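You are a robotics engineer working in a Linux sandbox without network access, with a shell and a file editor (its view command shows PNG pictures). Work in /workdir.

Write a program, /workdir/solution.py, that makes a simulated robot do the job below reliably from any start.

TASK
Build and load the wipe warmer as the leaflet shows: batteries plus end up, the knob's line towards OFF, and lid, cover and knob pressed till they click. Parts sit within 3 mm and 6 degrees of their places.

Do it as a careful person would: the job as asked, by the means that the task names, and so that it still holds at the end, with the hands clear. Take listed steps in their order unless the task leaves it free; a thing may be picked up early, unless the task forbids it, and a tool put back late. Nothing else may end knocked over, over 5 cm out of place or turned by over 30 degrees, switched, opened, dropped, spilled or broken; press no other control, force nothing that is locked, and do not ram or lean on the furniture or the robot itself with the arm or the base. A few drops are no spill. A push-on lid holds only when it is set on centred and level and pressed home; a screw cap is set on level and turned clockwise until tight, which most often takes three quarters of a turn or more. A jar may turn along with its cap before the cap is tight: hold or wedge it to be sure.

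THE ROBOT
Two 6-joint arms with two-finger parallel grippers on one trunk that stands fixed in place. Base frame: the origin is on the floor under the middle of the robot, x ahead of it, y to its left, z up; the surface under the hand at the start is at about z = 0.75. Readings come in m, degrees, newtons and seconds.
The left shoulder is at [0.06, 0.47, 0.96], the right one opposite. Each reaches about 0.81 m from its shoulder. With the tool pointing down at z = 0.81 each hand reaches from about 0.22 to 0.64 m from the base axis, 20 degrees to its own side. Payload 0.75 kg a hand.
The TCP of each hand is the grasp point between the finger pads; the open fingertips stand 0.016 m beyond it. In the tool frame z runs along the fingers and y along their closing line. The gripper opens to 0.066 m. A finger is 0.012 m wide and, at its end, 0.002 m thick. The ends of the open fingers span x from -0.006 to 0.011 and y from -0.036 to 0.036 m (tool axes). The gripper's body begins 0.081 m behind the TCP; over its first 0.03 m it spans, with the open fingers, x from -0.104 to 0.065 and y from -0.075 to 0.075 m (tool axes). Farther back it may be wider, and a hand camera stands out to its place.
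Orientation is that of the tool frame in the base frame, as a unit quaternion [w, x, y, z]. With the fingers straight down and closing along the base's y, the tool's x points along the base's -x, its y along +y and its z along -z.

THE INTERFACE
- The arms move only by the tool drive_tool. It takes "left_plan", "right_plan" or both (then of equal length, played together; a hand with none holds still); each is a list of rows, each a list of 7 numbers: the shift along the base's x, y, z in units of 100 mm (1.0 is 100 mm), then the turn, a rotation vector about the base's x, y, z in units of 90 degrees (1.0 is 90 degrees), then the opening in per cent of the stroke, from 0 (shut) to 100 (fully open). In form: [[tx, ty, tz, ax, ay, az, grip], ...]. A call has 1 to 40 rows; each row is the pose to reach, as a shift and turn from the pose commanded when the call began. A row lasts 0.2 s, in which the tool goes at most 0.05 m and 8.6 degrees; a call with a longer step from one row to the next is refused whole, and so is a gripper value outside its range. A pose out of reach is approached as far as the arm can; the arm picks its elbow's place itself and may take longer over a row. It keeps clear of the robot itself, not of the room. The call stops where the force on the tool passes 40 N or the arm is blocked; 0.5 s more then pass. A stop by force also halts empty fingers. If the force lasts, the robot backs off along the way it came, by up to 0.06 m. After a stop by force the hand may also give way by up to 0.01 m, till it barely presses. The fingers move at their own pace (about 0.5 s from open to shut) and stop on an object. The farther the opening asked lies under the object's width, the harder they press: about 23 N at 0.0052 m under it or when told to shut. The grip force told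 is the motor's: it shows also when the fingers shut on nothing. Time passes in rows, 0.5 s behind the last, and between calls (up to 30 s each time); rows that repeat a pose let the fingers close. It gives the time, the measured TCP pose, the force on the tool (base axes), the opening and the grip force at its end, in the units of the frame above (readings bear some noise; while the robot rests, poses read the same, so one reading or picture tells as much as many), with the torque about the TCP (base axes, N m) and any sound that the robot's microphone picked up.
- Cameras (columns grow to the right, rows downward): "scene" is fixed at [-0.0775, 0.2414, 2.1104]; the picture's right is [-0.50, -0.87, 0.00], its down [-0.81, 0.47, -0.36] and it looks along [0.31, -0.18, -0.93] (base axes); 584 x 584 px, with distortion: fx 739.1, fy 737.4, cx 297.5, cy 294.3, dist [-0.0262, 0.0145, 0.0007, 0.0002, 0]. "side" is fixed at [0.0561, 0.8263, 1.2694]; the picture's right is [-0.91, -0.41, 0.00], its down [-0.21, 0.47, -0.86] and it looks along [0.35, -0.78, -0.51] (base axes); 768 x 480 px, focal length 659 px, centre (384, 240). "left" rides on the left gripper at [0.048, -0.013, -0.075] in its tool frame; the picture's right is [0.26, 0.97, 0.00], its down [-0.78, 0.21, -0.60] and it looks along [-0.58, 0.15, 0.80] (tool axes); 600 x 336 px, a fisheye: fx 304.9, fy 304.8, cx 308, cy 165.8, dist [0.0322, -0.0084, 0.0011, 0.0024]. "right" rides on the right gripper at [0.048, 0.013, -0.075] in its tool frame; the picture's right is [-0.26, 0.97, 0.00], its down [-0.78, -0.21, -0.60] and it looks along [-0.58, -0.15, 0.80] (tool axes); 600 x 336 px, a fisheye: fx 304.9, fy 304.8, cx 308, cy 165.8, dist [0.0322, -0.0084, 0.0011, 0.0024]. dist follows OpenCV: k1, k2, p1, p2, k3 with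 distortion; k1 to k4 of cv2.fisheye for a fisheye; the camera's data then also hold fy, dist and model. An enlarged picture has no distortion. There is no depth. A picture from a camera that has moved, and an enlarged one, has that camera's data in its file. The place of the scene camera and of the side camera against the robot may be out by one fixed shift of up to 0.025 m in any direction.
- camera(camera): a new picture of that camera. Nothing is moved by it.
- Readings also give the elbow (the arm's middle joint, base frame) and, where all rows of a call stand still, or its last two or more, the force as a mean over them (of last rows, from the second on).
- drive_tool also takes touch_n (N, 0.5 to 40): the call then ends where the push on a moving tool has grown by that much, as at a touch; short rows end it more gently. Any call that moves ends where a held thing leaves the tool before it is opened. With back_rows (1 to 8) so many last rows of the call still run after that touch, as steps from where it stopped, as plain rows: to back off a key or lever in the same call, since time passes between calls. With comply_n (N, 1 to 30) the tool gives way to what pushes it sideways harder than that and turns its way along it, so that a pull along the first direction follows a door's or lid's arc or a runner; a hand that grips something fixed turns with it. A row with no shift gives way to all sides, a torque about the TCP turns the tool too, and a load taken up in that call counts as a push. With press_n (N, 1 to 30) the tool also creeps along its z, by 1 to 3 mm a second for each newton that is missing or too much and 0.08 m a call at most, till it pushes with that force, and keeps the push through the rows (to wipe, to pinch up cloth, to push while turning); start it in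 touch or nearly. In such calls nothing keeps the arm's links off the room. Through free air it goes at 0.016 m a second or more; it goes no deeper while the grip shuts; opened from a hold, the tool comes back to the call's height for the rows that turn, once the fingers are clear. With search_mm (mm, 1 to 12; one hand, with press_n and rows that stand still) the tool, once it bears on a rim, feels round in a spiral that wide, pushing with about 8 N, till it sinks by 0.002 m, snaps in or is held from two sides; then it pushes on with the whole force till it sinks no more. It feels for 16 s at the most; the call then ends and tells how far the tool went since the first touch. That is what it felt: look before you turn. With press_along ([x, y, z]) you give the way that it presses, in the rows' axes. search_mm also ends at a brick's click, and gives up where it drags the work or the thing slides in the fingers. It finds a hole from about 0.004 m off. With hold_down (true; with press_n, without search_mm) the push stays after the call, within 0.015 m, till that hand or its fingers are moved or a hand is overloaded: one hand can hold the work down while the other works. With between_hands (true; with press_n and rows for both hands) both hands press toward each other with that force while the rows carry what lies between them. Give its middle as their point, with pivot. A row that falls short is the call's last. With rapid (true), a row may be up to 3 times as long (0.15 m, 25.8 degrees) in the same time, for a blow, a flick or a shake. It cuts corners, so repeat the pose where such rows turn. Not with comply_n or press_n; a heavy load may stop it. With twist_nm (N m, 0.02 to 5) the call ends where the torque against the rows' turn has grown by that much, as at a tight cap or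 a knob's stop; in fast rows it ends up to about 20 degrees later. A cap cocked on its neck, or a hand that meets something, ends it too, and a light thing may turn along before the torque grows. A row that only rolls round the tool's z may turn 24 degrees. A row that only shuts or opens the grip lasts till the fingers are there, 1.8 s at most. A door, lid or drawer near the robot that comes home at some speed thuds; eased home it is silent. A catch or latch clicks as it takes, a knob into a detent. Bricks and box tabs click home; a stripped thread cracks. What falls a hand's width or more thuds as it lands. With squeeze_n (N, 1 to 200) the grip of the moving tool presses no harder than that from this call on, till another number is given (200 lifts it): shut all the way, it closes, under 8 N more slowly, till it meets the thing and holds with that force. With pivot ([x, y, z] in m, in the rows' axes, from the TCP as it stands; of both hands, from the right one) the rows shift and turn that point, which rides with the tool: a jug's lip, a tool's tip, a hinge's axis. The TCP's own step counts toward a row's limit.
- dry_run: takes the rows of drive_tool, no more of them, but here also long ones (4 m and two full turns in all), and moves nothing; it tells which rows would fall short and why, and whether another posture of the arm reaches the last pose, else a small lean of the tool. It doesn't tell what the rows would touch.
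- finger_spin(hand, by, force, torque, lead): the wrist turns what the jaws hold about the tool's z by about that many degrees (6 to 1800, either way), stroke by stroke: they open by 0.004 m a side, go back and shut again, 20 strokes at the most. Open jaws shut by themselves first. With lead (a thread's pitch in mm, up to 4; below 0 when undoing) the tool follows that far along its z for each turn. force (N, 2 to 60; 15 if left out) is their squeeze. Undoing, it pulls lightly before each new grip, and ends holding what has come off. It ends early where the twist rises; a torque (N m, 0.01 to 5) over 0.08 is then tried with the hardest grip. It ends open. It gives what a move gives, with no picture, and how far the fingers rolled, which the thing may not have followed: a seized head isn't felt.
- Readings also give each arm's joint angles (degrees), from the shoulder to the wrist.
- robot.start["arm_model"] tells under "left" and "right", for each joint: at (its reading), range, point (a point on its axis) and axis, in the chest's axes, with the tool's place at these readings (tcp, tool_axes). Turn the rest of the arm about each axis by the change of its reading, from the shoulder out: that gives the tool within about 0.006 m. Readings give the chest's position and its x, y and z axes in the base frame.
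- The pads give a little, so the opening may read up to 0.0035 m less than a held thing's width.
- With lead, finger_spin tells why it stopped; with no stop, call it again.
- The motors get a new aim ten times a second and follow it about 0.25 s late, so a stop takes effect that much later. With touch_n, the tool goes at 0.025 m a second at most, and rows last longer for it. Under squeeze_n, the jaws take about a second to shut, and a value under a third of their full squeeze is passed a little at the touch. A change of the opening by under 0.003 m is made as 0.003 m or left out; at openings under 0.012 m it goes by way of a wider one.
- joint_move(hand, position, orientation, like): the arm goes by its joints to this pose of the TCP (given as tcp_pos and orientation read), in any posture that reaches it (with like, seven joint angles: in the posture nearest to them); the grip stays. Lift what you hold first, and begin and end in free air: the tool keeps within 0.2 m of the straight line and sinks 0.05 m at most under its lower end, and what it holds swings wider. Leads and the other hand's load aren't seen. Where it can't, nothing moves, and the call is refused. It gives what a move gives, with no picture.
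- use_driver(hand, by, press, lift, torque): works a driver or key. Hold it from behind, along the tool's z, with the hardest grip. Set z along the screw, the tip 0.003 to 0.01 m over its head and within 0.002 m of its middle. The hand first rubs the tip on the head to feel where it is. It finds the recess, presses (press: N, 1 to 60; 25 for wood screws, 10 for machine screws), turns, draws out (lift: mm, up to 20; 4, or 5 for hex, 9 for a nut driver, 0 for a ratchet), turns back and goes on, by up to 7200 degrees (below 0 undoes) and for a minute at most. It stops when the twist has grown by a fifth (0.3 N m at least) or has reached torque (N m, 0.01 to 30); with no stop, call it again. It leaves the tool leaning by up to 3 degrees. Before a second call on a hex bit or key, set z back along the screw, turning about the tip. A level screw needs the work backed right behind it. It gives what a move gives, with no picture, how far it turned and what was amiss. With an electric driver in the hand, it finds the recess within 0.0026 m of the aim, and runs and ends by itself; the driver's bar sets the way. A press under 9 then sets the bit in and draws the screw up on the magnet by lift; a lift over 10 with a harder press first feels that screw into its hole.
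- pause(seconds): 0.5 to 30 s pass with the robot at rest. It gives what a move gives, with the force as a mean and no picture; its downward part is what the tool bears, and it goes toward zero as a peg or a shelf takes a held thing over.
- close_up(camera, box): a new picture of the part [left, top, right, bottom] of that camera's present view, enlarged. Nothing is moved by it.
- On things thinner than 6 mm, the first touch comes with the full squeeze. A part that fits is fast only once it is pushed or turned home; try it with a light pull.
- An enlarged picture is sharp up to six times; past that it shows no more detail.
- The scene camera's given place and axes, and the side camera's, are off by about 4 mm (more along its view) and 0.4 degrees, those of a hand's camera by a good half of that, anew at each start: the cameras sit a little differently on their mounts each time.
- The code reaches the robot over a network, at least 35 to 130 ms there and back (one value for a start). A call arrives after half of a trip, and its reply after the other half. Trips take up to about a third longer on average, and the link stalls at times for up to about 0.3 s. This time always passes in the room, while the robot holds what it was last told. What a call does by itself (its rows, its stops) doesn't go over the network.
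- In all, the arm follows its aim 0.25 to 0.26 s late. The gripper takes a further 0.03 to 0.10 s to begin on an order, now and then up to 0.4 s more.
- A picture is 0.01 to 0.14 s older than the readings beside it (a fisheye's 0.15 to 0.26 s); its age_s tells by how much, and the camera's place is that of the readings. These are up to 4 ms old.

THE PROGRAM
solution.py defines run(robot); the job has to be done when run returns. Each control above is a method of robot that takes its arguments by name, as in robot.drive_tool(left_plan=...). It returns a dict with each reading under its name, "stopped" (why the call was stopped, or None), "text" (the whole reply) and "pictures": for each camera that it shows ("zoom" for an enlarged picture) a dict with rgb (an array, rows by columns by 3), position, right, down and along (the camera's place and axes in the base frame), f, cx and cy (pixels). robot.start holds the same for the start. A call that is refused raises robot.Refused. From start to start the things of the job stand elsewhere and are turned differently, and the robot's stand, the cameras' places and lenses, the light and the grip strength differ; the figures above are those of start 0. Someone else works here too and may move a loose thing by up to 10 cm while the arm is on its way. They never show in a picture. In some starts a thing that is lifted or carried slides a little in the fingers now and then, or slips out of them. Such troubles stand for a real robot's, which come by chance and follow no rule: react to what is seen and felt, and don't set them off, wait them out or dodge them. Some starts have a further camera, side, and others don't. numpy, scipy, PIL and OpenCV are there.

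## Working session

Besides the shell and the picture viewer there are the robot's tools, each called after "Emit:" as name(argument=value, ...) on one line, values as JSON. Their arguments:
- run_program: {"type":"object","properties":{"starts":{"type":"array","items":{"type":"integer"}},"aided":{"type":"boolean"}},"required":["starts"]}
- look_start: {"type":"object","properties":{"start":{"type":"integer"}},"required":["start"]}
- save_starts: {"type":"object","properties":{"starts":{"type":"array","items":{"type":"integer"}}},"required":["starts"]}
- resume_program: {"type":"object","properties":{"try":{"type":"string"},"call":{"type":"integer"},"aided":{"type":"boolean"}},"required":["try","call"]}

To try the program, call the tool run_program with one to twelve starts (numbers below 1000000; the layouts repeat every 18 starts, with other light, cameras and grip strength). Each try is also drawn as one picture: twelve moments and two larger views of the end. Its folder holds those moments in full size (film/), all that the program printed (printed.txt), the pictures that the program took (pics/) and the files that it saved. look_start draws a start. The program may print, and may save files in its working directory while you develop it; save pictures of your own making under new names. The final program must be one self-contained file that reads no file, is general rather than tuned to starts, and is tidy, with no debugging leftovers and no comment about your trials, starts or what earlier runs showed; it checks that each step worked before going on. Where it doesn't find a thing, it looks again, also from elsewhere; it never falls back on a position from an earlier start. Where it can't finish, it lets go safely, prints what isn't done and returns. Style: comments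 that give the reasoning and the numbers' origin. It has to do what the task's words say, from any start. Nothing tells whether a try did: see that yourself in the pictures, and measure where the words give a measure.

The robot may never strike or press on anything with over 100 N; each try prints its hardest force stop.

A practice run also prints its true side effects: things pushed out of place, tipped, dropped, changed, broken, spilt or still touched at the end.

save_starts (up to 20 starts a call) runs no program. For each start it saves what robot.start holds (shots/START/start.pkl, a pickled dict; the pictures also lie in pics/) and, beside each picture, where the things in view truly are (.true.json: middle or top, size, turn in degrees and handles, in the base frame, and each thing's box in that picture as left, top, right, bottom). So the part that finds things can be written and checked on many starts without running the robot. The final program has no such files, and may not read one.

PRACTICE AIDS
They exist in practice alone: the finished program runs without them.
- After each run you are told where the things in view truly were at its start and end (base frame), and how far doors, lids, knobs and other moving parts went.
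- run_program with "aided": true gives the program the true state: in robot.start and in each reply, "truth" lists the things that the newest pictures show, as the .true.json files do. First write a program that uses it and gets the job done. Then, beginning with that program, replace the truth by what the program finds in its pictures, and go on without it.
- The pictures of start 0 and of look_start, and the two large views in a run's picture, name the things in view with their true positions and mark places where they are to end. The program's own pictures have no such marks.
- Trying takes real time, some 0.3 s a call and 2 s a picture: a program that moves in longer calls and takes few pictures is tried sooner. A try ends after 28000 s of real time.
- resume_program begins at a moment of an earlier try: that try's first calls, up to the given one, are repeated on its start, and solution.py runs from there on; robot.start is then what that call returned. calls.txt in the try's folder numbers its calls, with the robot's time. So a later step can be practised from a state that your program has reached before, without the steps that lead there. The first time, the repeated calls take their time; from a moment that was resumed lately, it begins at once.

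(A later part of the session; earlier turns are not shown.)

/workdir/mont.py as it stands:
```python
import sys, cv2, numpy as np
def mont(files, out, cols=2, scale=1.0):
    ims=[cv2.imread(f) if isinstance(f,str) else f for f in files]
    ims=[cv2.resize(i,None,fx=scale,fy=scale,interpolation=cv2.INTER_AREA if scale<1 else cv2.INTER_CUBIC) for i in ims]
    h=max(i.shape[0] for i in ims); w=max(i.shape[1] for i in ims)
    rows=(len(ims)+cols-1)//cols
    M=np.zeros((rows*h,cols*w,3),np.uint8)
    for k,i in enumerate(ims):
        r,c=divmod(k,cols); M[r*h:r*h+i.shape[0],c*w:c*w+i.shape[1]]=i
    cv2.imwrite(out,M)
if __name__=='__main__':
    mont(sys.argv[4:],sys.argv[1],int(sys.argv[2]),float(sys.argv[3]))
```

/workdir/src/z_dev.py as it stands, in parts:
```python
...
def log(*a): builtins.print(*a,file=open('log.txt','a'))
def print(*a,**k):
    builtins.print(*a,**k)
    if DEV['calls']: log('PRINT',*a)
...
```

Emit:
run_program(starts=[180,182,184,185,188,192,194,197])

```text
start 180: the program ran to its end; ended at 621 s after 311 calls; force stops 0; side effects: none; picture: runs/041_start180/film.png
truly, at the start (base frame, m): warmer housing middle [0.378, 0.006, 0.788], turned 6.0 degrees; heater plate middle [0.353, 0.368, 0.767], turned -93.0 degrees; twin tub middle [0.473, 0.36, 0.776], turned 89.0 degrees; wipe stack middle [0.345, 0.236, 0.769], turned -93.0 degrees; press plate middle [0.288, -0.33, 0.761], turned -98.0 degrees; wipe stack middle [0.485, 0.228, 0.769], turned -93.0 degrees; press plate middle [0.426, -0.35, 0.761], turned -98.0 degrees; battery middle [0.281, -0.139, 0.779], turned -98.0 degrees; battery middle [0.345, -0.148, 0.779], turned -98.0 degrees; warmer lid middle [0.448, -0.216, 0.77], turned -98.0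 degrees; battery cover middle [0.301, -0.204, 0.764], turned -98.0 degrees; heat knob middle [0.292, -0.267, 0.763], turned -98.0 degrees; parts tray middle [0.37, -0.253, 0.757], turned -98.0 degrees; wipe warmer leaflet middle [0.658, -0.01, 0.883], turned -94.0 degrees; parts tray middle [0.42, 0.314, 0.757], turned -93.0 degrees; wet wipe middle [0.659, -0.287, 0.759], its own corners [[0.671, -0.269, 0.756], [0.707, -0.248, 0.753], [0.607, -0.331, 0.772], [0.615, -0.344, 0.75]], 27% lying open
truly, at the end (base frame, m): warmer housing middle [0.335, -0.036, 0.788], turned -7.0 degrees; heater plate middle [0.297, -0.032, 0.771], turned 173.0 degrees; twin tub middle [0.297, -0.032, 0.784], turned -7.0 degrees; wipe stack middle [0.331, -0.036, 0.781], turned 173.0 degrees; press plate middle [0.332, -0.035, 0.803], turned -7.0 degrees; wipe stack middle [0.263, -0.029, 0.781], turned 173.0 degrees; press plate middle [0.262, -0.027, 0.803], turned -7.0 degrees; battery middle [0.41, -0.039, 0.803], turned -103.0 degrees; battery middle [0.413, -0.01, 0.803], turned -115.0 degrees; warmer lid middle [0.297, -0.031, 0.824], turned -7.0 degrees; battery cover middle [0.411, -0.024, 0.824], turned -7.0 degrees; heat knob middle [0.405, -0.08, 0.823], turned -7.0 degrees
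truly, parts that move: yellow bottle lid turns from 0 (shut) to 150 (open) degrees: -0 at the start, -0 to -0 on the way, -0 at the end; cream bottle lid turns from 0 (shut) to 150 (open) degrees: -0 at the start, -0 to -0 on the way, -0 at the end
The wipe warmer is built and loaded.

start 182: the program ran to its end; ended at 715 s after 415 calls; force stops 0; side effects: none; picture: runs/041_start182/film.png
truly, at the start (base frame, m): warmer housing middle [0.458, 0.069, 0.788], turned 38.0 degrees; heater plate middle [0.324, 0.425, 0.767], turned -77.0 degrees; twin tub middle [0.461, 0.456, 0.776], turned -77.0 degrees; wipe stack middle [0.353, 0.296, 0.769], turned -77.0 degrees; press plate middle [0.483, -0.307, 0.761], turned -76.0 degrees; wipe stack middle [0.49, 0.327, 0.769], turned -77.0 degrees; press plate middle [0.619, -0.273, 0.761], turned -76.0 degrees; battery middle [0.403, -0.134, 0.779], turned -76.0 degrees; battery middle [0.466, -0.118, 0.779], turned -76.0 degrees; warmer lid middle [0.587, -0.141, 0.77], turned -76.0 degrees; battery cover middle [0.447, -0.186, 0.764], turned -76.0 degrees; heat knob middle [0.463, -0.248, 0.763], turned -76.0 degrees; parts tray middle [0.529, -0.205, 0.757], turned -76.0 degrees
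truly, at the end (base frame, m): warmer housing middle [0.44, 0.032, 0.788], turned 175.0 degrees; heater plate middle [0.478, 0.028, 0.771], turned -5.0 degrees; twin tub middle [0.479, 0.028, 0.784], turned -5.0 degrees; wipe stack middle [0.445, 0.03, 0.781], turned -6.0 degrees; press plate middle [0.514, 0.023, 0.803], turned -5.0 degrees; wipe stack middle [0.515, 0.023, 0.781], turned -5.0 degrees; press plate middle [0.445, 0.032, 0.803], turned -5.0 degrees; battery middle [0.363, 0.004, 0.803], turned -64.0 degrees; battery middle [0.365, 0.034, 0.803], turned -59.0 degrees; warmer lid middle [0.478, 0.028, 0.824], turned -5.0 degrees; battery cover middle [0.364, 0.019, 0.824], turned -5.0 degrees; heat knob middle [0.369, 0.075, 0.823], turned 175.0 degrees
truly, parts that move: yellow bottle lid turns from 0 (shut) to 150 (open) degrees: -0 at the start, -0 to -0 on the way, -0 at the end; cream bottle lid turns from 0 (shut) to 150 (open) degrees: -0 at the start, -0 to -0 on the way, -0 at the end
The wipe warmer is built and loaded.

start 184: the program ran to its end; ended at 628 s after 317 calls; force stops 0; side effects: none; picture: runs/041_start184/film.png
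truly, at the start (base frame, m): warmer housing middle [0.439, -0.064, 0.788], turned 8.0 degrees; heater plate middle [0.486, 0.306, 0.767], turned -106.0 degrees; twin tub middle [0.621, 0.267, 0.776], turned -106.0 degrees; wipe stack middle [0.45, 0.179, 0.769], turned -106.0 degrees; press plate middle [0.301, -0.447, 0.761], turned -107.0 degrees; wipe stack middle [0.585, 0.14, 0.769], turned -106.0 degrees; press plate middle [0.435, -0.489, 0.761], turned -107.0 degrees; battery middle [0.324, -0.257, 0.779], turned -107.0 degrees; battery middle [0.386, -0.276, 0.779], turned -107.0 degrees; warmer lid middle [0.477, -0.359, 0.77], turned -107.0 degrees; battery cover middle [0.334, -0.325, 0.764], turned -107.0 degrees; heat knob middle [0.315, -0.385, 0.763], turned -107.0 degrees; parts tray middle [0.394, -0.384, 0.757], turned -107.0 degrees; parts tray middle [0.54, 0.239, 0.757], turned -106.0 degrees; wipe warmer leaflet middle [0.722, -0.143, 0.883], turned -104.0 degrees
truly, at the end (base frame, m): warmer housing middle [0.415, -0.082, 0.788], turned 1.0 degrees; heater plate middle [0.376, -0.083, 0.771], turned -180.0 degrees; twin tub middle [0.377, -0.083, 0.784], turned -179.0 degrees; wipe stack middle [0.342, -0.084, 0.781], turned -179.0 degrees; press plate middle [0.341, -0.084, 0.803], turned 1.0 degrees; wipe stack middle [0.413, -0.083, 0.781], turned -180.0 degrees; press plate middle [0.412, -0.082, 0.803], turned 1.0 degrees; battery middle [0.489, -0.046, 0.803], turned -80.0 degrees; battery middle [0.49, -0.076, 0.803], turned -107.0 degrees; warmer lid middle [0.377, -0.083, 0.824], turned 1.0 degrees; battery cover middle [0.489, -0.061, 0.824], turned 1.0 degrees; heat knob middle [0.49, -0.117, 0.823], turned 1.0 degrees
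truly, parts that move: yellow bottle lid turns from 0 (shut) to 150 (open) degrees: -0 at the start, -0 to -0 on the way, -0 at the end
The wipe warmer is built and loaded.

start 185: the program ran to its end; ended at 704 s after 383 calls; force stops 0; side effects: none; picture: runs/041_start185/film.png
truly, at the start (base frame, m): warmer housing middle [0.482, -0.053, 0.788], turned -69.0 degrees; heater plate middle [0.454, 0.295, 0.767], turned -100.0 degrees; twin tub middle [0.592, 0.272, 0.776], turned -100.0 degrees; wipe stack middle [0.432, 0.165, 0.769], turned -100.0 degrees; press plate middle [0.328, -0.411, 0.761], turned -100.0 degrees; wipe stack middle [0.57, 0.141, 0.769], turned -100.0 degrees; press plate middle [0.466, -0.434, 0.761], turned -100.0 degrees; battery middle [0.325, -0.22, 0.779], turned -100.0 degrees; battery middle [0.389, -0.231, 0.779], turned -100.0 degrees; warmer lid middle [0.491, -0.301, 0.77], turned -100.0 degrees; battery cover middle [0.344, -0.286, 0.764], turned -100.0 degrees; heat knob middle [0.334, -0.348, 0.763], turned -100.0 degrees; parts tray middle [0.515, 0.234, 0.757], turned -100.0 degrees; parts tray middle [0.412, -0.336, 0.757], turned -100.0 degrees; wipe warmer leaflet middle [0.71, -0.104, 0.883], turned -100.0 degrees
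truly, at the end (base frame, m): warmer housing middle [0.379, -0.047, 0.788], turned -99.0 degrees; heater plate middle [0.385, -0.01, 0.771], turned -99.0 degrees; twin tub middle [0.385, -0.009, 0.784], turned -99.0 degrees; wipe stack middle [0.391, 0.024, 0.781], turned -99.0 degrees; press plate middle [0.379, -0.044, 0.803], turned -99.0 degrees; wipe stack middle [0.379, -0.044, 0.781], turned -100.0 degrees; press plate middle [0.392, 0.026, 0.803], turned -99.0 degrees; battery middle [0.402, -0.126, 0.803], turned -118.0 degrees; battery middle [0.372, -0.122, 0.803], turned -87.0 degrees; warmer lid middle [0.385, -0.009, 0.824], turned -99.0 degrees; battery cover middle [0.387, -0.124, 0.824], turned -99.0 degrees; heat knob middle [0.332, -0.115, 0.823], turned -100.0 degrees
truly, parts that move: yellow bottle lid turns from 0 (shut) to 150 (open) degrees: -0 at the start, -0 to -0 on the way, -0 at the end; cream bottle lid turns from 0 (shut) to 150 (open) degrees: -0 at the start, -0 to -0 on the way, -0 at the end
Wipe stack, attempt 1: the fingers did not get to their place
The wipe warmer is built and loaded.

start 188: the program ran to its end; ended at 692 s after 386 calls; force stops 0; side effects: none; picture: runs/041_start188/film.png
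truly, at the start (base frame, m): warmer housing middle [0.41, 0.105, 0.788], turned 88.0 degrees; heater plate middle [0.31, 0.468, 0.767], turned -79.0 degrees; twin tub middle [0.447, 0.495, 0.776], turned -79.0 degrees; wipe stack middle [0.335, 0.338, 0.769], turned -79.0 degrees; press plate middle [0.433, -0.281, 0.761], turned -80.0 degrees; wipe stack middle [0.472, 0.365, 0.769], turned -79.0 degrees; press plate middle [0.571, -0.255, 0.761], turned -80.0 degrees; battery middle [0.365, -0.102, 0.779], turned -80.0 degrees; battery middle [0.428, -0.09, 0.779], turned -80.0 degrees; warmer lid middle [0.548, -0.121, 0.77], turned -80.0 degrees; battery cover middle [0.405, -0.158, 0.764], turned -80.0 degrees; heat knob middle [0.417, -0.22, 0.763], turned -80.0 degrees; parts tray middle [0.486, -0.181, 0.757], turned -80.0 degrees; parts tray middle [0.388, 0.432, 0.757], turned -79.0 degrees
truly, at the end (base frame, m): warmer housing middle [0.396, 0.022, 0.788], turned -172.0 degrees; heater plate middle [0.434, 0.027, 0.771], turned 8.0 degrees; twin tub middle [0.434, 0.027, 0.784], turned 8.0 degrees; wipe stack middle [0.399, 0.021, 0.781], turned 8.0 degrees; press plate middle [0.468, 0.032, 0.803], turned 9.0 degrees; wipe stack middle [0.469, 0.032, 0.781], turned 7.0 degrees; press plate middle [0.4, 0.023, 0.803], turned 8.0 degrees; battery middle [0.326, -0.023, 0.803], turned -52.0 degrees; battery middle [0.322, 0.007, 0.803], turned -63.0 degrees; warmer lid middle [0.434, 0.027, 0.824], turned 8.0 degrees; battery cover middle [0.324, -0.008, 0.824], turned 8.0 degrees; heat knob middle [0.317, 0.048, 0.823], turned -172.0 degrees
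truly, parts that move: yellow bottle lid turns from 0 (shut) to 150 (open) degrees: -0 at the start, -0 to -0 on the way, -0 at the end
The wipe warmer is built and loaded.

start 192: the program ran to its end; ended at 1090 s after 338 calls; force stops 0; side effects: none; picture: runs/041_start192/film.png
truly, at the start (base frame, m): warmer housing middle [0.449, 0.006, 0.788], turned -25.0 degrees; heater plate middle [0.431, 0.318, 0.767], turned -98.0 degrees; twin tub middle [0.57, 0.299, 0.776], turned -98.0 degrees; wipe stack middle [0.413, 0.187, 0.769], turned -98.0 degrees; press plate middle [0.303, -0.454, 0.761], turned -101.0 degrees; wipe stack middle [0.552, 0.168, 0.769], turned -98.0 degrees; press plate middle [0.441, -0.481, 0.761], turned -101.0 degrees; battery middle [0.304, -0.263, 0.779], turned -101.0 degrees; battery middle [0.368, -0.275, 0.779], turned -101.0 degrees; warmer lid middle [0.468, -0.347, 0.77], turned -101.0 degrees; battery cover middle [0.322, -0.33, 0.764], turned -101.0 degrees; heat knob middle [0.31, -0.392, 0.763], turned -101.0 degrees; parts tray middle [0.388, -0.381, 0.757], turned -101.0 degrees; wet wipe middle [0.684, -0.359, 0.759], its own corners [[0.698, -0.342, 0.756], [0.736, -0.324, 0.753], [0.63, -0.398, 0.772], [0.636, -0.412, 0.75]], 27% lying open; parts tray middle [0.494, 0.259, 0.757], turned -98.0 degrees; navy bottle lid middle [0.789, -0.454, 0.922], turned to -0.0 degrees (shut 0.0, open 150.0)
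truly, at the end (base frame, m): warmer housing middle [0.394, -0.047, 0.788], turned -16.0 degrees; heater plate middle [0.358, -0.036, 0.771], turned 164.0 degrees; twin tub middle [0.358, -0.037, 0.784], turned 165.0 degrees; wipe stack middle [0.326, -0.027, 0.781], turned 165.0 degrees; press plate middle [0.303, -0.454, 0.761], turned -101.0 degrees; wipe stack middle [0.393, -0.046, 0.806], turned 165.0 degrees; press plate middle [0.441, -0.481, 0.761], turned -101.0 degrees; battery middle [0.304, -0.263, 0.779], turned -101.0 degrees; battery middle [0.368, -0.275, 0.779], turned -101.0 degrees; warmer lid middle [0.468, -0.347, 0.77], turned -101.0 degrees; battery cover middle [0.322, -0.33, 0.764], turned -101.0 degrees; heat knob middle [0.31, -0.392, 0.763], turned -101.0 degrees
truly, parts that move: navy bottle lid turns from 0 (shut) to 150 (open) degrees: -0 at the start, -0 to -0 on the way, -0 at the end; yellow bottle lid turns from 0 (shut) to 150 (open) degrees: -0 at the start, -0 to -0 on the way, -0 at the end
Wipe stack, attempt 1: the wipe stack does not go home
Wipe stack, attempt 2: the wipe stack does not go home
Wipe stack, attempt 3: the wipe stack does not go home
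Wipe stack, attempt 4: the wipe stack does not go home
Wipe stack, attempt 5: the wipe stack does not go home
Wipe stack, attempt 6: the wipe stack does not go home
Wipe stack, attempt 7: the wipe stack does not go home
Not done, these are not in: wipe stack, press plate, press plate, lid, battery, battery, battery cover, knob

start 194: the program ran to its end; ended at 785 s after 403 calls; force stops 0; side effects: none; picture: runs/041_start194/film.png
truly, at the start (base frame, m): warmer housing middle [0.528, -0.046, 0.788], turned -98.0 degrees; heater plate middle [0.489, 0.31, 0.767], turned -103.0 degrees; twin tub middle [0.628, 0.306, 0.776], turned 163.0 degrees; wipe stack middle [0.459, 0.182, 0.769], turned -103.0 degrees; press plate middle [0.346, -0.399, 0.761], turned -103.0 degrees; wipe stack middle [0.595, 0.149, 0.769], turned -103.0 degrees; press plate middle [0.483, -0.43, 0.761], turned -103.0 degrees; battery middle [0.353, -0.208, 0.779], turned -103.0 degrees; battery middle [0.417, -0.222, 0.779], turned -103.0 degrees; warmer lid middle [0.515, -0.297, 0.77], turned -103.0 degrees; battery cover middle [0.369, -0.275, 0.764], turned -103.0 degrees; heat knob middle [0.355, -0.336, 0.763], turned -103.0 degrees; parts tray middle [0.434, -0.328, 0.757], turned -103.0 degrees; parts tray middle [0.546, 0.245, 0.757], turned -103.0 degrees; wipe warmer leaflet middle [0.746, -0.119, 0.883], turned -101.0 degrees
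truly, at the end (base frame, m): warmer housing middle [0.388, -0.032, 0.788], turned -100.0 degrees; heater plate middle [0.396, 0.005, 0.771], turned -100.0 degrees; twin tub middle [0.395, 0.005, 0.784], turned 80.0 degrees; wipe stack middle [0.402, 0.04, 0.781], turned -100.0 degrees; press plate middle [0.4, 0.038, 0.803], turned -100.0 degrees; wipe stack middle [0.388, -0.028, 0.781], turned -100.0 degrees; press plate middle [0.388, -0.029, 0.803], turned -100.0 degrees; battery middle [0.381, -0.107, 0.803], turned -107.0 degrees; battery middle [0.41, -0.111, 0.803], turned -104.0 degrees; warmer lid middle [0.395, 0.006, 0.824], turned -100.0 degrees; battery cover middle [0.395, -0.109, 0.824], turned -101.0 degrees; heat knob middle [0.34, -0.099, 0.823], turned -101.0 degrees
truly, parts that move: yellow bottle lid turns from 0 (shut) to 150 (open) degrees: -0 at the start, -0 to -0 on the way, -0 at the end; cream bottle lid turns from 0 (shut) to 150 (open) degrees: -0 at the start, -0 to -0 on the way, -0 at the end
Heater plate, attempt 1: the housing is not where it was expected
Press plate, attempt 1: stopped in row 7 (right hand): the held thing left the tool; the commanded pose is now the measured one
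The wipe warmer is built and loaded.

start 197: the program ran to its end; ended at 644 s after 348 calls; force stops 0; side effects: none; picture: runs/041_start197/film.png
truly, at the start (base frame, m): warmer housing middle [0.41, 0.1, 0.788], turned -78.0 degrees; heater plate middle [0.314, 0.409, 0.767], turned -80.0 degrees; twin tub middle [0.452, 0.432, 0.776], turned -80.0 degrees; wipe stack middle [0.337, 0.278, 0.769], turned -80.0 degrees; press plate middle [0.425, -0.354, 0.761], turned -79.0 degrees; wipe stack middle [0.475, 0.302, 0.769], turned -80.0 degrees; press plate middle [0.563, -0.328, 0.761], turned -79.0 degrees; battery middle [0.356, -0.176, 0.779], turned -79.0 degrees; battery middle [0.42, -0.164, 0.779], turned -79.0 degrees; warmer lid middle [0.54, -0.194, 0.77], turned -79.0 degrees; battery cover middle [0.397, -0.231, 0.764], turned -79.0 degrees; heat knob middle [0.409, -0.293, 0.763], turned -79.0 degrees; parts tray middle [0.392, 0.371, 0.757], turned -80.0 degrees; wipe warmer leaflet middle [0.689, 0.118, 0.883], turned -80.0 degrees; parts tray middle [0.478, -0.254, 0.757], turned -79.0 degrees
truly, at the end (base frame, m): warmer housing middle [0.338, -0.015, 0.788], turned -83.0 degrees; heater plate middle [0.334, 0.022, 0.771], turned -83.0 degrees; twin tub middle [0.334, 0.023, 0.784], turned -83.0 degrees; wipe stack middle [0.339, -0.011, 0.781], turned -83.0 degrees; press plate middle [0.339, -0.011, 0.803], turned -84.0 degrees; wipe stack middle [0.331, 0.058, 0.781], turned -84.0 degrees; press plate middle [0.329, 0.058, 0.803], turned -84.0 degrees; battery middle [0.352, -0.089, 0.803], turned -45.0 degrees; battery middle [0.381, -0.086, 0.803], turned -109.0 degrees; warmer lid middle [0.334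, 0.022, 0.824], turned -83.0 degrees; battery cover middle [0.367, -0.087, 0.824], turned -84.0 degrees; heat knob middle [0.311, -0.094, 0.823], turned -84.0 degrees
truly, parts that move: yellow bottle lid turns from 0 (shut) to 150 (open) degrees: -0 at the start, -0 to -0 on the way, -0 at the end
The wipe warmer is built and loaded.
```

```bash
cd /workdir; cat > tmp/slides.py <<'E'
import re,glob,sys,numpy as np
for f in sorted(glob.glob('runs/%s*/log.txt'%sys.argv[1])):
    rows=[]
    for l in open(f):
        if '== slide' in l: rows.append([' '.join(l.split()[4:])[:75],[]])
        if ' haul ' in l:
            v=[np.array(x.split(),float) for x in re.findall(r'\[([^\]]*)\]',l)]; rows[-1][1].append(v+[l.split()[3]])
        if l.startswith('real'): tail=l[l.index('felt'):].strip()
    print(f[5:-8],tail)
    for d,h in rows:
        if h: print('   ',d,'pulls',len(h),'maxlead',max(abs(x[3]).max() for x in h),'Fz',min(x[2][2] for x in h),max(x[2][2] for x in h),'left',h[-1][4],h[-1][1])
E
python3 tmp/slides.py $(ls runs | tail -1 | cut -c1-3)
```

```text
041_start180 felt [0.5 0.5 0.5 0.6 0.6 0.9] 0.14
    left [75. 19.2 65.6] 15.00 [-40. -40. 0. 0. 0. -10.] pulls 4 maxlead 3.8 Fz -6.9 6.2 left 1 [2.9 1.6 2.9]
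041_start182 felt [0.6 0.6 0.6 0.7 0.8 0.9] 0.18
    left [75. 20. 65.5] 0.00 [-20. -50. 0. 0. 0. 135.] pulls 47 maxlead 3.3 Fz -4.3 9.5 left 1 [ -5.7 -12.4  -1.6]
041_start184 felt [0.5 0.6 0.6 0.6 0.8 0.9] 0.16
    right [ -2.9 -52.3 53. ] 0.00 [-30. -20. 0. 0. 0. -5.] pulls 3 maxlead 1.5 Fz -1.0 0.0 left 1 [-2.6 -0.7  1.8]
041_start185 felt [0.6 0.7 0.7 0.7 0.7 1. ] 0.17
    right [75. 20.8 65.6] 15.00 [-110. 10. 0. 0. 0. -30.] pulls 12 maxlead 3.0 Fz -1.9 3.1 left 1 [-5.1  1.4  0.4]
041_start188 felt [0.6 0.6 0.7 0.7 1.  1. ] 0.17
    left [75. 20. 65.5] 0.00 [-10. -90. 0. 0. 0. 100.] pulls 39 maxlead 5.0 Fz -8.8 13.1 left 1 [ 3.4 -6.6 -0.7]
041_start192 felt [0.9 0.9 0.9 1.  1.1 1.1] 0.22
    right [-73.1 -52.3 53. ] 0.00 [-60. -50. 0. 0. 0. 10.] pulls 6 maxlead 1.4 Fz -0.2 2.3 left 1 [-6.3  2.4  1. ]
041_start194 felt [0.5 0.6 0.6 0.6 0.7 1. ] 0.14
    right [ -2.9 -53.8 53. ] 0.00 [-60. 20. 0. 0. 0. 0.] pulls 4 maxlead 3.3 Fz -3.3 4.1 left 2 [ 5.6 -4.7 -0.4]
041_start197 felt [0.6 0.6 0.6 0.7 0.7 0.7] 0.16
    left [-73.1 52.3 53. ] 0.00 [ -70. -110. 0. 0. 0. -5.] pulls 8 maxlead 3.6 Fz -6.1 1.2 left 1 [0.7 3.1 0.1]
```

```bash
cd /workdir; f=runs/041_start192/log.txt; n=$(grep -n "===== wipe stack" $f | sed -n 2p | cut -d: -f1); sed -n "$n,+62p" $f | cut -c1-150; grep -n -A22 "^STACK" src/c_parts.py | head -8;  grep -n -B1 -A14 "def tub_shape" src/c_parts.py
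```

```text
c126 270s ===== wipe stack left 2.82 15.00 53
c129 293s v044 part 1.00 130.81 [-3.1 0.5 2. -0. 0.6 -0.1]
c129 293s cant 0.00 532.93
c131 296s v045 part 0.99 134.03 [-0.6 0.2 0. -0.2 -1. -0.1]
c135 305s far 0.62 0.88 [ 2.7 0. 10.3 0. 0.9 -0.3]
c135 305s far 0.88 0.97 [ 2.7 0. 10.5 -0.1 0.3 -0.2]
c135 305s v046 held 0.97 118.52 [ 2.7 0. 10.5 -0.1 0.3 -0.2] 51.70
c135 305s v047 hous 0.90 534.01 [-1.3 0.2 -1.5 0. -0.2 0.3]
c137 307s v048 held 0.98 117.90 [ 0. 0. 0. -0. 0. -0.] 51.70
c137 307s v049 hous 0.89 498.75 [-0. -0.1 0.7 0. -0. -0.1]
c143 317s hop 0 [-0.3 -0.5 -6.3] [-1.8 0.7 0.8]
c144 318s down 33.58 [-1.9 2.9 1.9]
c149 328s tamp 26.72 [-5. 10. 25.]
c150 330s push 6 [-0.3 -0.7 6.7] 0.00
c151 332s push 12 [ 3. -7.4 10.3] 0.00
c152 333s push 20 [ 3.1 -9.2 17.6] 0.00
PRINT Wipe stack, attempt 1: the wipe stack does not go home
c159 345s v050 findh [0.84, 0.5, 0.33, 0.49]
c161 345s found ['wipe stack'] 0.96 2 1
c161 345s loose []
c167 372s v051 hunt [555.1 169.2] [(0.65, 78, array([687.7, 91.8, 802.6]), 7), (0.64, 73, array([673.1, 95.6, 774.1]), 4), (0.64, 73, array([672.7, 94
c167 372s v052 hunt
c167 372s v053 hunt
c174 417s v054 hunt [395. -46.] [(0.97, 330, array([393.1, -45.2, 801.5]), 14), (0.97, 331, array([393.1, -45.2, 801.4]), 14), (0.97, 330, array([393.
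c174 417s v055 hunt
c174 417s v056 hunt
c177 450s v057 hous 0.90 689.67 [ 1. -0.1 -1.7 0.1 -0.4 -0.2]
c179 456s tamp 26.75 [-4.7 9.1 24.9]
c180 458s push 6 [ 1.3 -2.5 7.9] 0.00
c181 459s push 12 [-0.2 -2.3 13.1] 0.00
c182 461s push 20 [-2.3 -0.6 18.9] 0.00
PRINT Wipe stack, attempt 2: the wipe stack does not go home
c189 473s v058 findh [0.85, 0.52, 0.37, 0.5]
c191 473s found ['wipe stack'] 0.95 2 1
c191 473s loose []
c197 499s v059 hunt [555.1 169.2] [(0.63, 86, array([684.1, 95.7, 802.7]), 5), (0.61, 73, array([671.9, 95.8, 774.1]), 3), (0.6, 106, array([649.8, 10
c197 499s v060 hunt
c197 499s v061 hunt
c204 543s v062 hunt [395. -46.] [(0.96, 325, array([393.5, -45.5, 800.8]), 15), (0.96, 325, array([393.5, -45.5, 800.9]), 15), (0.95, 325, array([393.
c204 543s v063 hunt
c204 543s v064 hunt
c207 575s v065 hous 0.90 677.16 [ 1.3 0. -1.1 0.2 -0.2 -0.2]
c209 581s tamp 26.17 [-11.3 19.1 24.6]
c210 583s push 6 [ 0.3 -2.1 10.2] 0.00
c211 584s push 12 [-0.2 -2.1 13.5] 0.00
c212 586s push 20 [-4.2 2.3 20.6] 0.00
PRINT Wipe stack, attempt 3: the wipe stack does not go home
c219 598s v066 findh [0.85, 0.52, 0.37, 0.5]
c221 598s found ['wipe stack'] 0.96 2 1
c221 598s loose []
c227 624s v067 hunt [555.1 169.2] [(0.69, 60, array([681. , 99.4, 769.6]), 8), (0.63, 101, array([648.7, 103.1, 765.4]), 31), (0.61, 69, array([673. ,
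c227 624s v068 hunt
c227 624s v069 hunt
c234 668s v070 hunt [395.1 -46.1] [(0.96, 329, array([393.7, -45.9, 800.9]), 15), (0.96, 329, array([393.7, -45.9, 801. ]), 15), (0.96, 329, array([39
c234 668s v071 hunt
c234 668s v072 hunt
c237 699s v073 hous 0.88 676.95 [ 1.6 -0.3 -1.5 0.1 -0.3 -0.2]
c239 705s tamp 25.77 [-4.8 8.8 27.3]
c240 707s push 6 [ 2.7 -5.6 9.3] 0.00
c241 708s push 12 [ 0.5 -3.4 12.5] 0.00
c242 710s push 20 [-2.1 0.7 20.8] 0.00
PRINT Wipe stack, attempt 4: the wipe stack does not go home
c249 722s v074 findh [0.85, 0.52, 0.36, 0.5]
193:STACK = Kind("wipe stack", stack_shape(), 180, ((0, 53),), tips=18.5, mouth=40, drop=32)
194-PLATE = Kind("press plate", plate_shape(), 180, ((0, 22), (90, 44)), tips=5.5, mouth=10)
195-LID = Kind("lid", lid_shape(), 180, ((0, 12),), tips=15, mouth=6, clicks=True)
196-BATTERY = Kind("battery", battery_shape(), 30, round_grips(26), tips=33, mouth=42, neck=6, drop=13,
197-               toppled=(shift(y=25, z=13) @ turn(x=90),))
198-COVER = Kind("battery cover", cover_shape(), 180, ((0, 43),), tips=7, mouth=6, clicks=True)
199-KNOB = Kind("knob", knob_shape(), 360, round_grips(27), tips=6, mouth=12, clicks=True)
200-
52-
53:def tub_shape():
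54-    shape = Shape((131, 97, 44))
55-    for well in ((-WELL_X, 0), (WELL_X, 0)):
56-        shape.ring(60.8, 97, 3, 44, well, keep=lambda x, y: abs(x) > 6)
57-        shape.ring(55, 91.3, 1, 42.8, well, inner=True)
58-        shape.ring(57.4, 93.7, 1, 44, well, up=0, weight=0.5)
59-        shape.ring(60.8, 97, 3, 0, well, bevel=0.5, up=-1, weight=0.5)
60-        shape.corners(60.8, 97, 3, 1, 43, well)
61-        shape.walls(60.8, 97, 3, 2.8, 0, 42.7, well)
62-        shape.block(60.8, 97, 3, 0, 3, well)
63-    shape.block(12, 94, 0, 30, 44)
64-    shape.paint("purple", 44, [(x, y) for x in (-35, 0, 35) for y in (-30, 0, 30)])
65-    return shape
66-
67-
```

```bash
cd /workdir/runs/041_start192; python3 ../../mont.py ../../tmp/m.png 3 0.62 v046*.jpg v048*.jpg v054*.jpg v055*.jpg v056*.jpg v057*.jpg; cd /workdir; python3 - <<'E'
import re,glob,numpy as np
out=[]
for f in sorted(glob.glob('runs/0*/log.txt')):
    if int(f[5:8])<14: continue
    cur=None
    for l in open(f):
        if '=====' in l:
            cur=dict(n=f[5:-8],lean=float(l.split()[-2]),slip=0) if 'wipe stack' in l else None
        if cur is None: continue
        if ' held ' in l and '[' in l and not l.startswith('   !!'): cur['slip']+=float(re.findall(r'\[([^\]]*)\]',l)[0].split()[2])
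        if ' down ' in l: cur['down']=float(l.split()[3])
        if ' tamp ' in l: cur['tamp']=float(l.split()[3]); out.append(cur); cur=None
print(len(out))
for c in out:
    if c['tamp']>1.5 or c['slip']>5: print(c)
print(np.unique([c['lean'] for c in out],return_counts=True)); print(np.percentile([c.get('down',33) for c in out],[0,10,50,90,100]))
E
cat src/h_hand.py | head -50
```

```text
153
{'n': '014_start68', 'lean': 15.0, 'slip': 0.5, 'down': 28.26, 'tamp': 2.24}
{'n': '015_start79', 'lean': 0.0, 'slip': 5.1, 'down': 29.96, 'tamp': 0.11}
{'n': '017_start103', 'lean': 15.0, 'slip': 6.5, 'down': 32.98, 'tamp': 0.37}
{'n': '017_start105', 'lean': 0.0, 'slip': 5.3, 'down': 38.01, 'tamp': -0.19}
{'n': '017_start93', 'lean': 0.0, 'slip': -0.8, 'down': 31.25, 'tamp': 1.57}
{'n': '025_start148', 'lean': 22.5, 'slip': -0.30000000000000004, 'down': 33.54, 'tamp': 4.4}
{'n': '041_start192', 'lean': 15.0, 'slip': 10.5, 'down': 33.58, 'tamp': 26.72}
(array([ 0.  ,  2.5 ,  5.  ,  7.07,  7.5 , 11.17, 15.  , 15.79, 17.5 ,
       20.  , 20.59, 22.5 , 25.  ]), array([104,   6,  10,   1,   1,   1,  22,   1,   1,   1,   1,   3,   1]))
[27.17  29.072 31.49  33.414 38.01 ]


# ----------------------------------------------------------------------------
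# The hand, in the tool frame. The fingers were measured in the hand cameras'
# pictures; the rest follows the robot's description.
# ----------------------------------------------------------------------------

FULL_OPENING = 66.0
TIP = np.array([4.3, 0.0, 16.0])     # midway between the fingertips
PADS = TIP - 3 * UP                  # the tool leans about this point, so that no corner of a tip dips far
TIP_WIDTH = 9.4
FINGER_GAP = 8.0                     # each finger's distance from a thing before it is gripped
PARTING_GAP = 3.5                    # and after it is let go


def finger_points(profile, opening):
    """Points (x, depth behind the inner face, z) on both fingers. The inner faces toe in."""
    x, depth, z = np.array(profile, float).T
    y = opening / 2 + depth + 0.11 * (TIP[2] - z)
    return np.array([np.column_stack([x, side * y, z]) for side in (-1, 1)])


# A finger is a wedge, which stands on a rounded root.
WEDGE = [(-0.4, 0, 16), (9, 0, 16), (-0.4, 2.8, 16), (9, 2.8, 16),
         (-20, 0, -38), (20.3, 0, -38), (-20, 20, -38), (20.3, 20, -38)]
ROOT = [(x, depth, z) for depth in (0, 22)
        for x, z in ((-20, -38), (20.3, -38), (27.5, -46), (29, -51), (10, -70), (-34, -70))]
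# The crisp lines of a finger: its end, its two flanks and the window in it.
FINGER_LINES = [((9, 0, 16), (-0.35, 0, 16)), ((-0.35, 0, 16), (-14.75, 0, -24)),
                ((9, 2.83, 16), (16, 14, -19)), ((3.14, 0, -0.9), (6.74, 0, -20.9)),
                ((3.14, 0, -0.9), (-3.86, 0, -20.9))]


def finger_shape(opening):
    shape = Shape((0, 0, 0), step=1.2)
    for line in FINGER_LINES:
        for start, end in finger_points(line, opening):
            shape.line(start, end)
    return shape


def hand_points(opening):
    """Points on the hand's underside, and the room to be kept round each."""
    wedge = np.array(WEDGE, float)
    rungs = [wedge[:4] + share * (wedge[4:] - wedge[:4]) for share in (0, 0.15, 0.35, 0.6, 1)]
    fingers = finger_points(np.vstack(rungs + [ROOT]), opening).reshape(-1, 3)
    camera = [(x, y, -68) for x in (35, 50, 66) for y in (-30, -15, 0, 15, 30)]
    rail = [(x, y, -81) for x in (-25, 0, 25) for y in (-75, -55, -35, 35, 55, 75)]
    bracket = [(x, y, -94) for x in (-108, -88, -68, -48) for y in (-30, 0, 30)]
    body = np.array(camera + rail + bracket, float)
```

View /workdir/tmp/m.png

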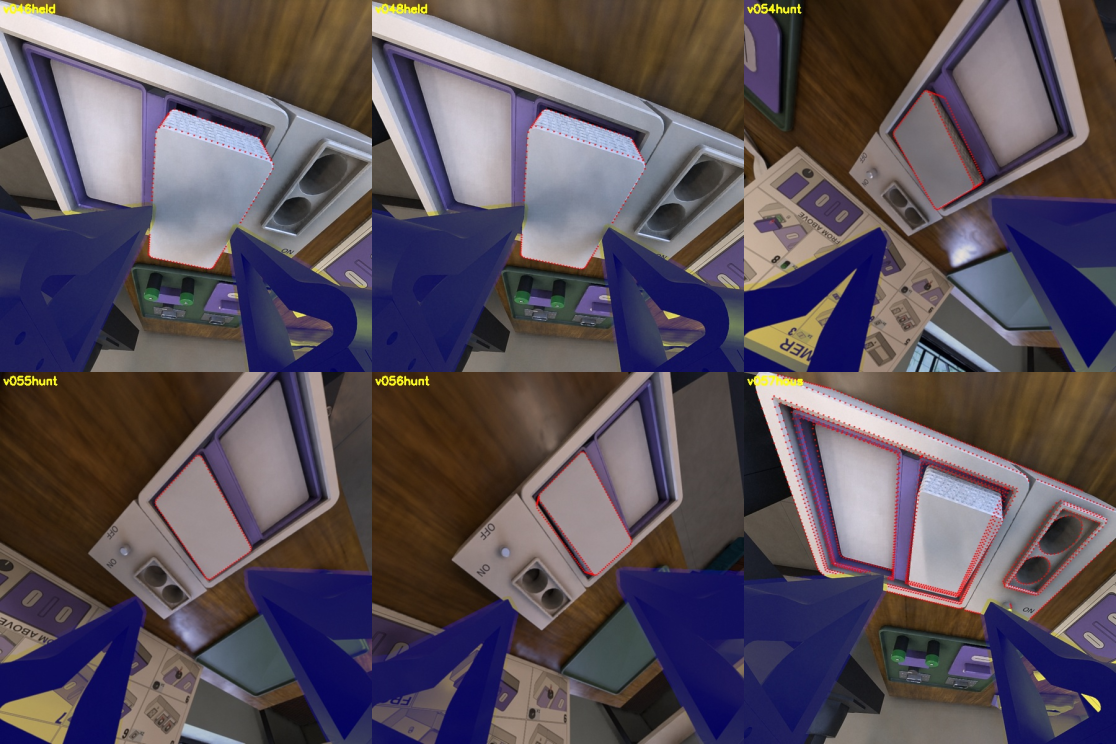

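```bash
cd /workdir; grep -n -A12 "def stack_shape" src/c_parts.py; sed -n 160,215p src/c_parts.py; sed -n 50,70p src/h_hand.py; cat > solution.py <<'E'
def run(robot):
    r=robot.camera(camera='left')
    for t in r['truth']:
        if t['name'] in ('wipe stack','twin tub','warmer housing'): print({k:v for k,v in t.items() if k!='box'})
E
```

```text
68:def stack_shape():
69-    shape = Shape((53, 89, 30))
70-    shape.ring(53, 89, 4, 30)
71-    shape.ring(53, 89, 4, 0, up=-1, weight=0.5)
72-    shape.corners(53, 89, 4, 1, 29)
73-    shape.block(52.9, 88.9, 4, 0, 30)
74-    # A press plate has the same outline; half of the spots lie where that has its hole.
75-    shape.paint("white", 30, [(k * x, k * y) for k in (1, 3.5) for x in (-4, 4) for y in (-10, 0, 10)])
76-    return shape
77-
78-
79-def plate_shape():
80-    shape = Shape((53, 89, 15), step=2)


def table_shape():
    shape = Shape((3000, 3000, 0))
    shape.block(3000, 3000, 0, -30, -2)       # a little low, so that it hides no foot edge
    return shape


@dataclass(eq=False)
class Kind:
    name: str
    shape: Shape
    symmetry: float = 360.0    # it looks the same after this turn
    grips: tuple = ()          # (direction in its own frame, width) along which the fingers may close
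    tips: float = 0.0          # height of the fingertips over its foot
    mouth: float = 0.0         # height of its foot over its seat where it meets its hole
    neck: float = 0.0          # how far under that the hole is narrowest
    drop: float = 0.0          # height of its foot over its seat where the fingers have to let go
    clicks: bool = False
    toppled: tuple = ()        # how else it may lie after a fall, and still be picked up


def round_grips(width):
    return tuple((direction, width) for direction in range(0, 180, 30))


TABLE = Kind("table", table_shape())
HOUSING = Kind("housing", housing_shape())
TRAY = Kind("tray", tray_shape(), 180)
LEAFLET = Kind("leaflet", leaflet_shape())
HEATER = Kind("heater plate", heater_shape(), 180, ((0, 5),), tips=9, mouth=56)
TUB = Kind("twin tub", tub_shape(), 180, ((0, 15.2),), tips=27, mouth=52)
# No finger fits beside a stack or a battery in its well, so these slide the last bit.
STACK = Kind("wipe stack", stack_shape(), 180, ((0, 53),), tips=18.5, mouth=40, drop=32)
PLATE = Kind("press plate", plate_shape(), 180, ((0, 22), (90, 44)), tips=5.5, mouth=10)
LID = Kind("lid", lid_shape(), 180, ((0, 12),), tips=15, mouth=6, clicks=True)
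BATTERY = Kind("battery", battery_shape(), 30, round_grips(26), tips=33, mouth=42, neck=6, drop=13,
               toppled=(shift(y=25, z=13) @ turn(x=90),))
COVER = Kind("battery cover", cover_shape(), 180, ((0, 43),), tips=7, mouth=6, clicks=True)
KNOB = Kind("knob", knob_shape(), 360, round_grips(27), tips=6, mouth=12, clicks=True)

# The leaflet's steps in their order, each with its seat in the housing. OFF is
# printed on the housing's -y side, so the knob sits with the housing's own yaw.
STEPS = (
    (HEATER, shift(CAVITY_X, 0, 8)),
    (TUB, shift(CAVITY_X, 0, 12)),
    (STACK, shift(CAVITY_X - WELL_X, 0, 15.5)),
    (STACK, shift(CAVITY_X + WELL_X, 0, 15.5)),
    (PLATE, shift(CAVITY_X - WELL_X, 0, 45.5)),
    (PLATE, shift(CAVITY_X + WELL_X, 0, 45.5)),
    (LID, shift(CAVITY_X, 0, 58)),
    (BATTERY, shift(CONTROL_X, 5, 28)),
    (BATTERY, shift(CONTROL_X, 35, 28)),
    (COVER, shift(CONTROL_X, 20, RIM_Z)),
    (KNOB, shift(CONTROL_X, SHAFT_Y, RIM_Z)),
)
    body = np.array(camera + rail + bracket, float)
    return np.vstack([fingers, body]), np.repeat([0.5, 6.0], [len(fingers), len(body)])


def grasp_pose(spot, direction, lean):
    """The tool with its tips at a spot, closing along a direction and leaning about that line."""
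    return shift(*spot + TIP - PADS) @ turn(z=direction - 90) @ DOWN @ turn(y=lean) @ shift(*-PADS)


def room(tools, opening, obstacles):
    """The least spare room of the hand at each tool pose, among (shape, pose) obstacles."""
    points, margins = hand_points(opening)
    spare = np.full(tools.shape[:-2], 50.0)
    for shape, pose in obstacles:
        own = inv(pose) @ tools
        if norm(own[..., :2, 3]).min() < norm(shape.size[:2]) / 2 + 170:
            spots = points @ np.swapaxes(own[..., :3, :3], -1, -2) + own[..., None, :3, 3]
            spare = np.minimum(spare, (shape.distance(spots) - margins).min(-1))
    return spare
```

Emit:
resume_program(try="041_start192", call=147, aided=true)

```text
start 192: the program ran to its end; ended at 323 s after 1 calls; force stops 0; side effects: none; picture: runs/042_start192/film.png
truly, at the start (base frame, m): warmer housing middle [0.449, 0.006, 0.788], turned -25.0 degrees; heater plate middle [0.431, 0.318, 0.767], turned -98.0 degrees; twin tub middle [0.57, 0.299, 0.776], turned -98.0 degrees; wipe stack middle [0.413, 0.187, 0.769], turned -98.0 degrees; press plate middle [0.303, -0.454, 0.761], turned -101.0 degrees; wipe stack middle [0.552, 0.168, 0.769], turned -98.0 degrees; press plate middle [0.441, -0.481, 0.761], turned -101.0 degrees; battery middle [0.304, -0.263, 0.779], turned -101.0 degrees; battery middle [0.368, -0.275, 0.779], turned -101.0 degrees; warmer lid middle [0.468, -0.347, 0.77], turned -101.0 degrees; battery cover middle [0.322, -0.33, 0.764], turned -101.0 degrees; heat knob middle [0.31, -0.392, 0.763], turned -101.0 degrees; parts tray middle [0.388, -0.381, 0.757], turned -101.0 degrees; wet wipe middle [0.684, -0.359, 0.759], its own corners [[0.698, -0.342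, 0.756], [0.736, -0.324, 0.753], [0.63, -0.398, 0.772], [0.636, -0.412, 0.75]], 27% lying open; parts tray middle [0.494, 0.259, 0.757], turned -98.0 degrees; navy bottle lid middle [0.789, -0.454, 0.922], turned to -0.0 degrees (shut 0.0, open 150.0)
truly, at the end (base frame, m): warmer housing middle [0.394, -0.047, 0.788], turned -16.0 degrees; heater plate middle [0.358, -0.037, 0.771], turned 164.0 degrees; twin tub middle [0.358, -0.037, 0.784], turned 165.0 degrees; wipe stack middle [0.326, -0.026, 0.781], turned 165.0 degrees; press plate middle [0.303, -0.454, 0.761], turned -101.0 degrees; wipe stack middle [0.392, -0.047, 0.808], turned 165.0 degrees; press plate middle [0.441, -0.481, 0.761], turned -101.0 degrees; battery middle [0.304, -0.263, 0.779], turned -101.0 degrees; battery middle [0.368, -0.275, 0.779], turned -101.0 degrees; warmer lid middle [0.468, -0.347, 0.77], turned -101.0 degrees; battery cover middle [0.322, -0.33, 0.764], turned -101.0 degrees; heat knob middle [0.31, -0.392, 0.763], turned -101.0 degrees; wipe warmer leaflet middle [0.7, -0.073, 0.883], turned -98.0 degrees; parts tray middle [0.494, 0.259, 0.757], turned -98.0 degrees; parts tray middle [0.388, -0.381, 0.757], turned -101.0 degrees; wet wipe middle [0.684, -0.359, 0.759], its own corners [[0.698, -0.342, 0.756], [0.736, -0.324, 0.753], [0.63, -0.398, 0.772], [0.636, -0.412, 0.75]], 27% lying open
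truly, parts that move: navy bottle lid turns from 0 (shut) to 150 (open) degrees: -0 at the start, -0 to -0 on the way, -0 at the end; yellow bottle lid turns from 0 (shut) to 150 (open) degrees: -0 at the start, -0 to -0 on the way, -0 at the end
{'name': 'warmer housing', 'centre': [0.394, -0.047, 0.788], 'size': [0.226, 0.116, 0.076], 'yaw': -16.0, 'tilt': 0, 'foot_top_z': [0.75, 0.826]}
{'name': 'twin tub', 'centre': [0.358, -0.037, 0.784], 'size': [0.131, 0.097, 0.044], 'yaw': 165.0, 'tilt': 0, 'foot_top_z': [0.762, 0.806]}
{'name': 'wipe stack', 'centre': [0.326, -0.026, 0.781], 'size': [0.053, 0.089, 0.03], 'yaw': 165.0, 'tilt': 0, 'foot_top_z': [0.766, 0.796]}
{'name': 'wipe stack', 'centre': [0.392, -0.047, 0.808], 'size': [0.053, 0.089, 0.03], 'yaw': 165.0, 'tilt': 14, 'foot_top_z': [0.783, 0.833]}
```

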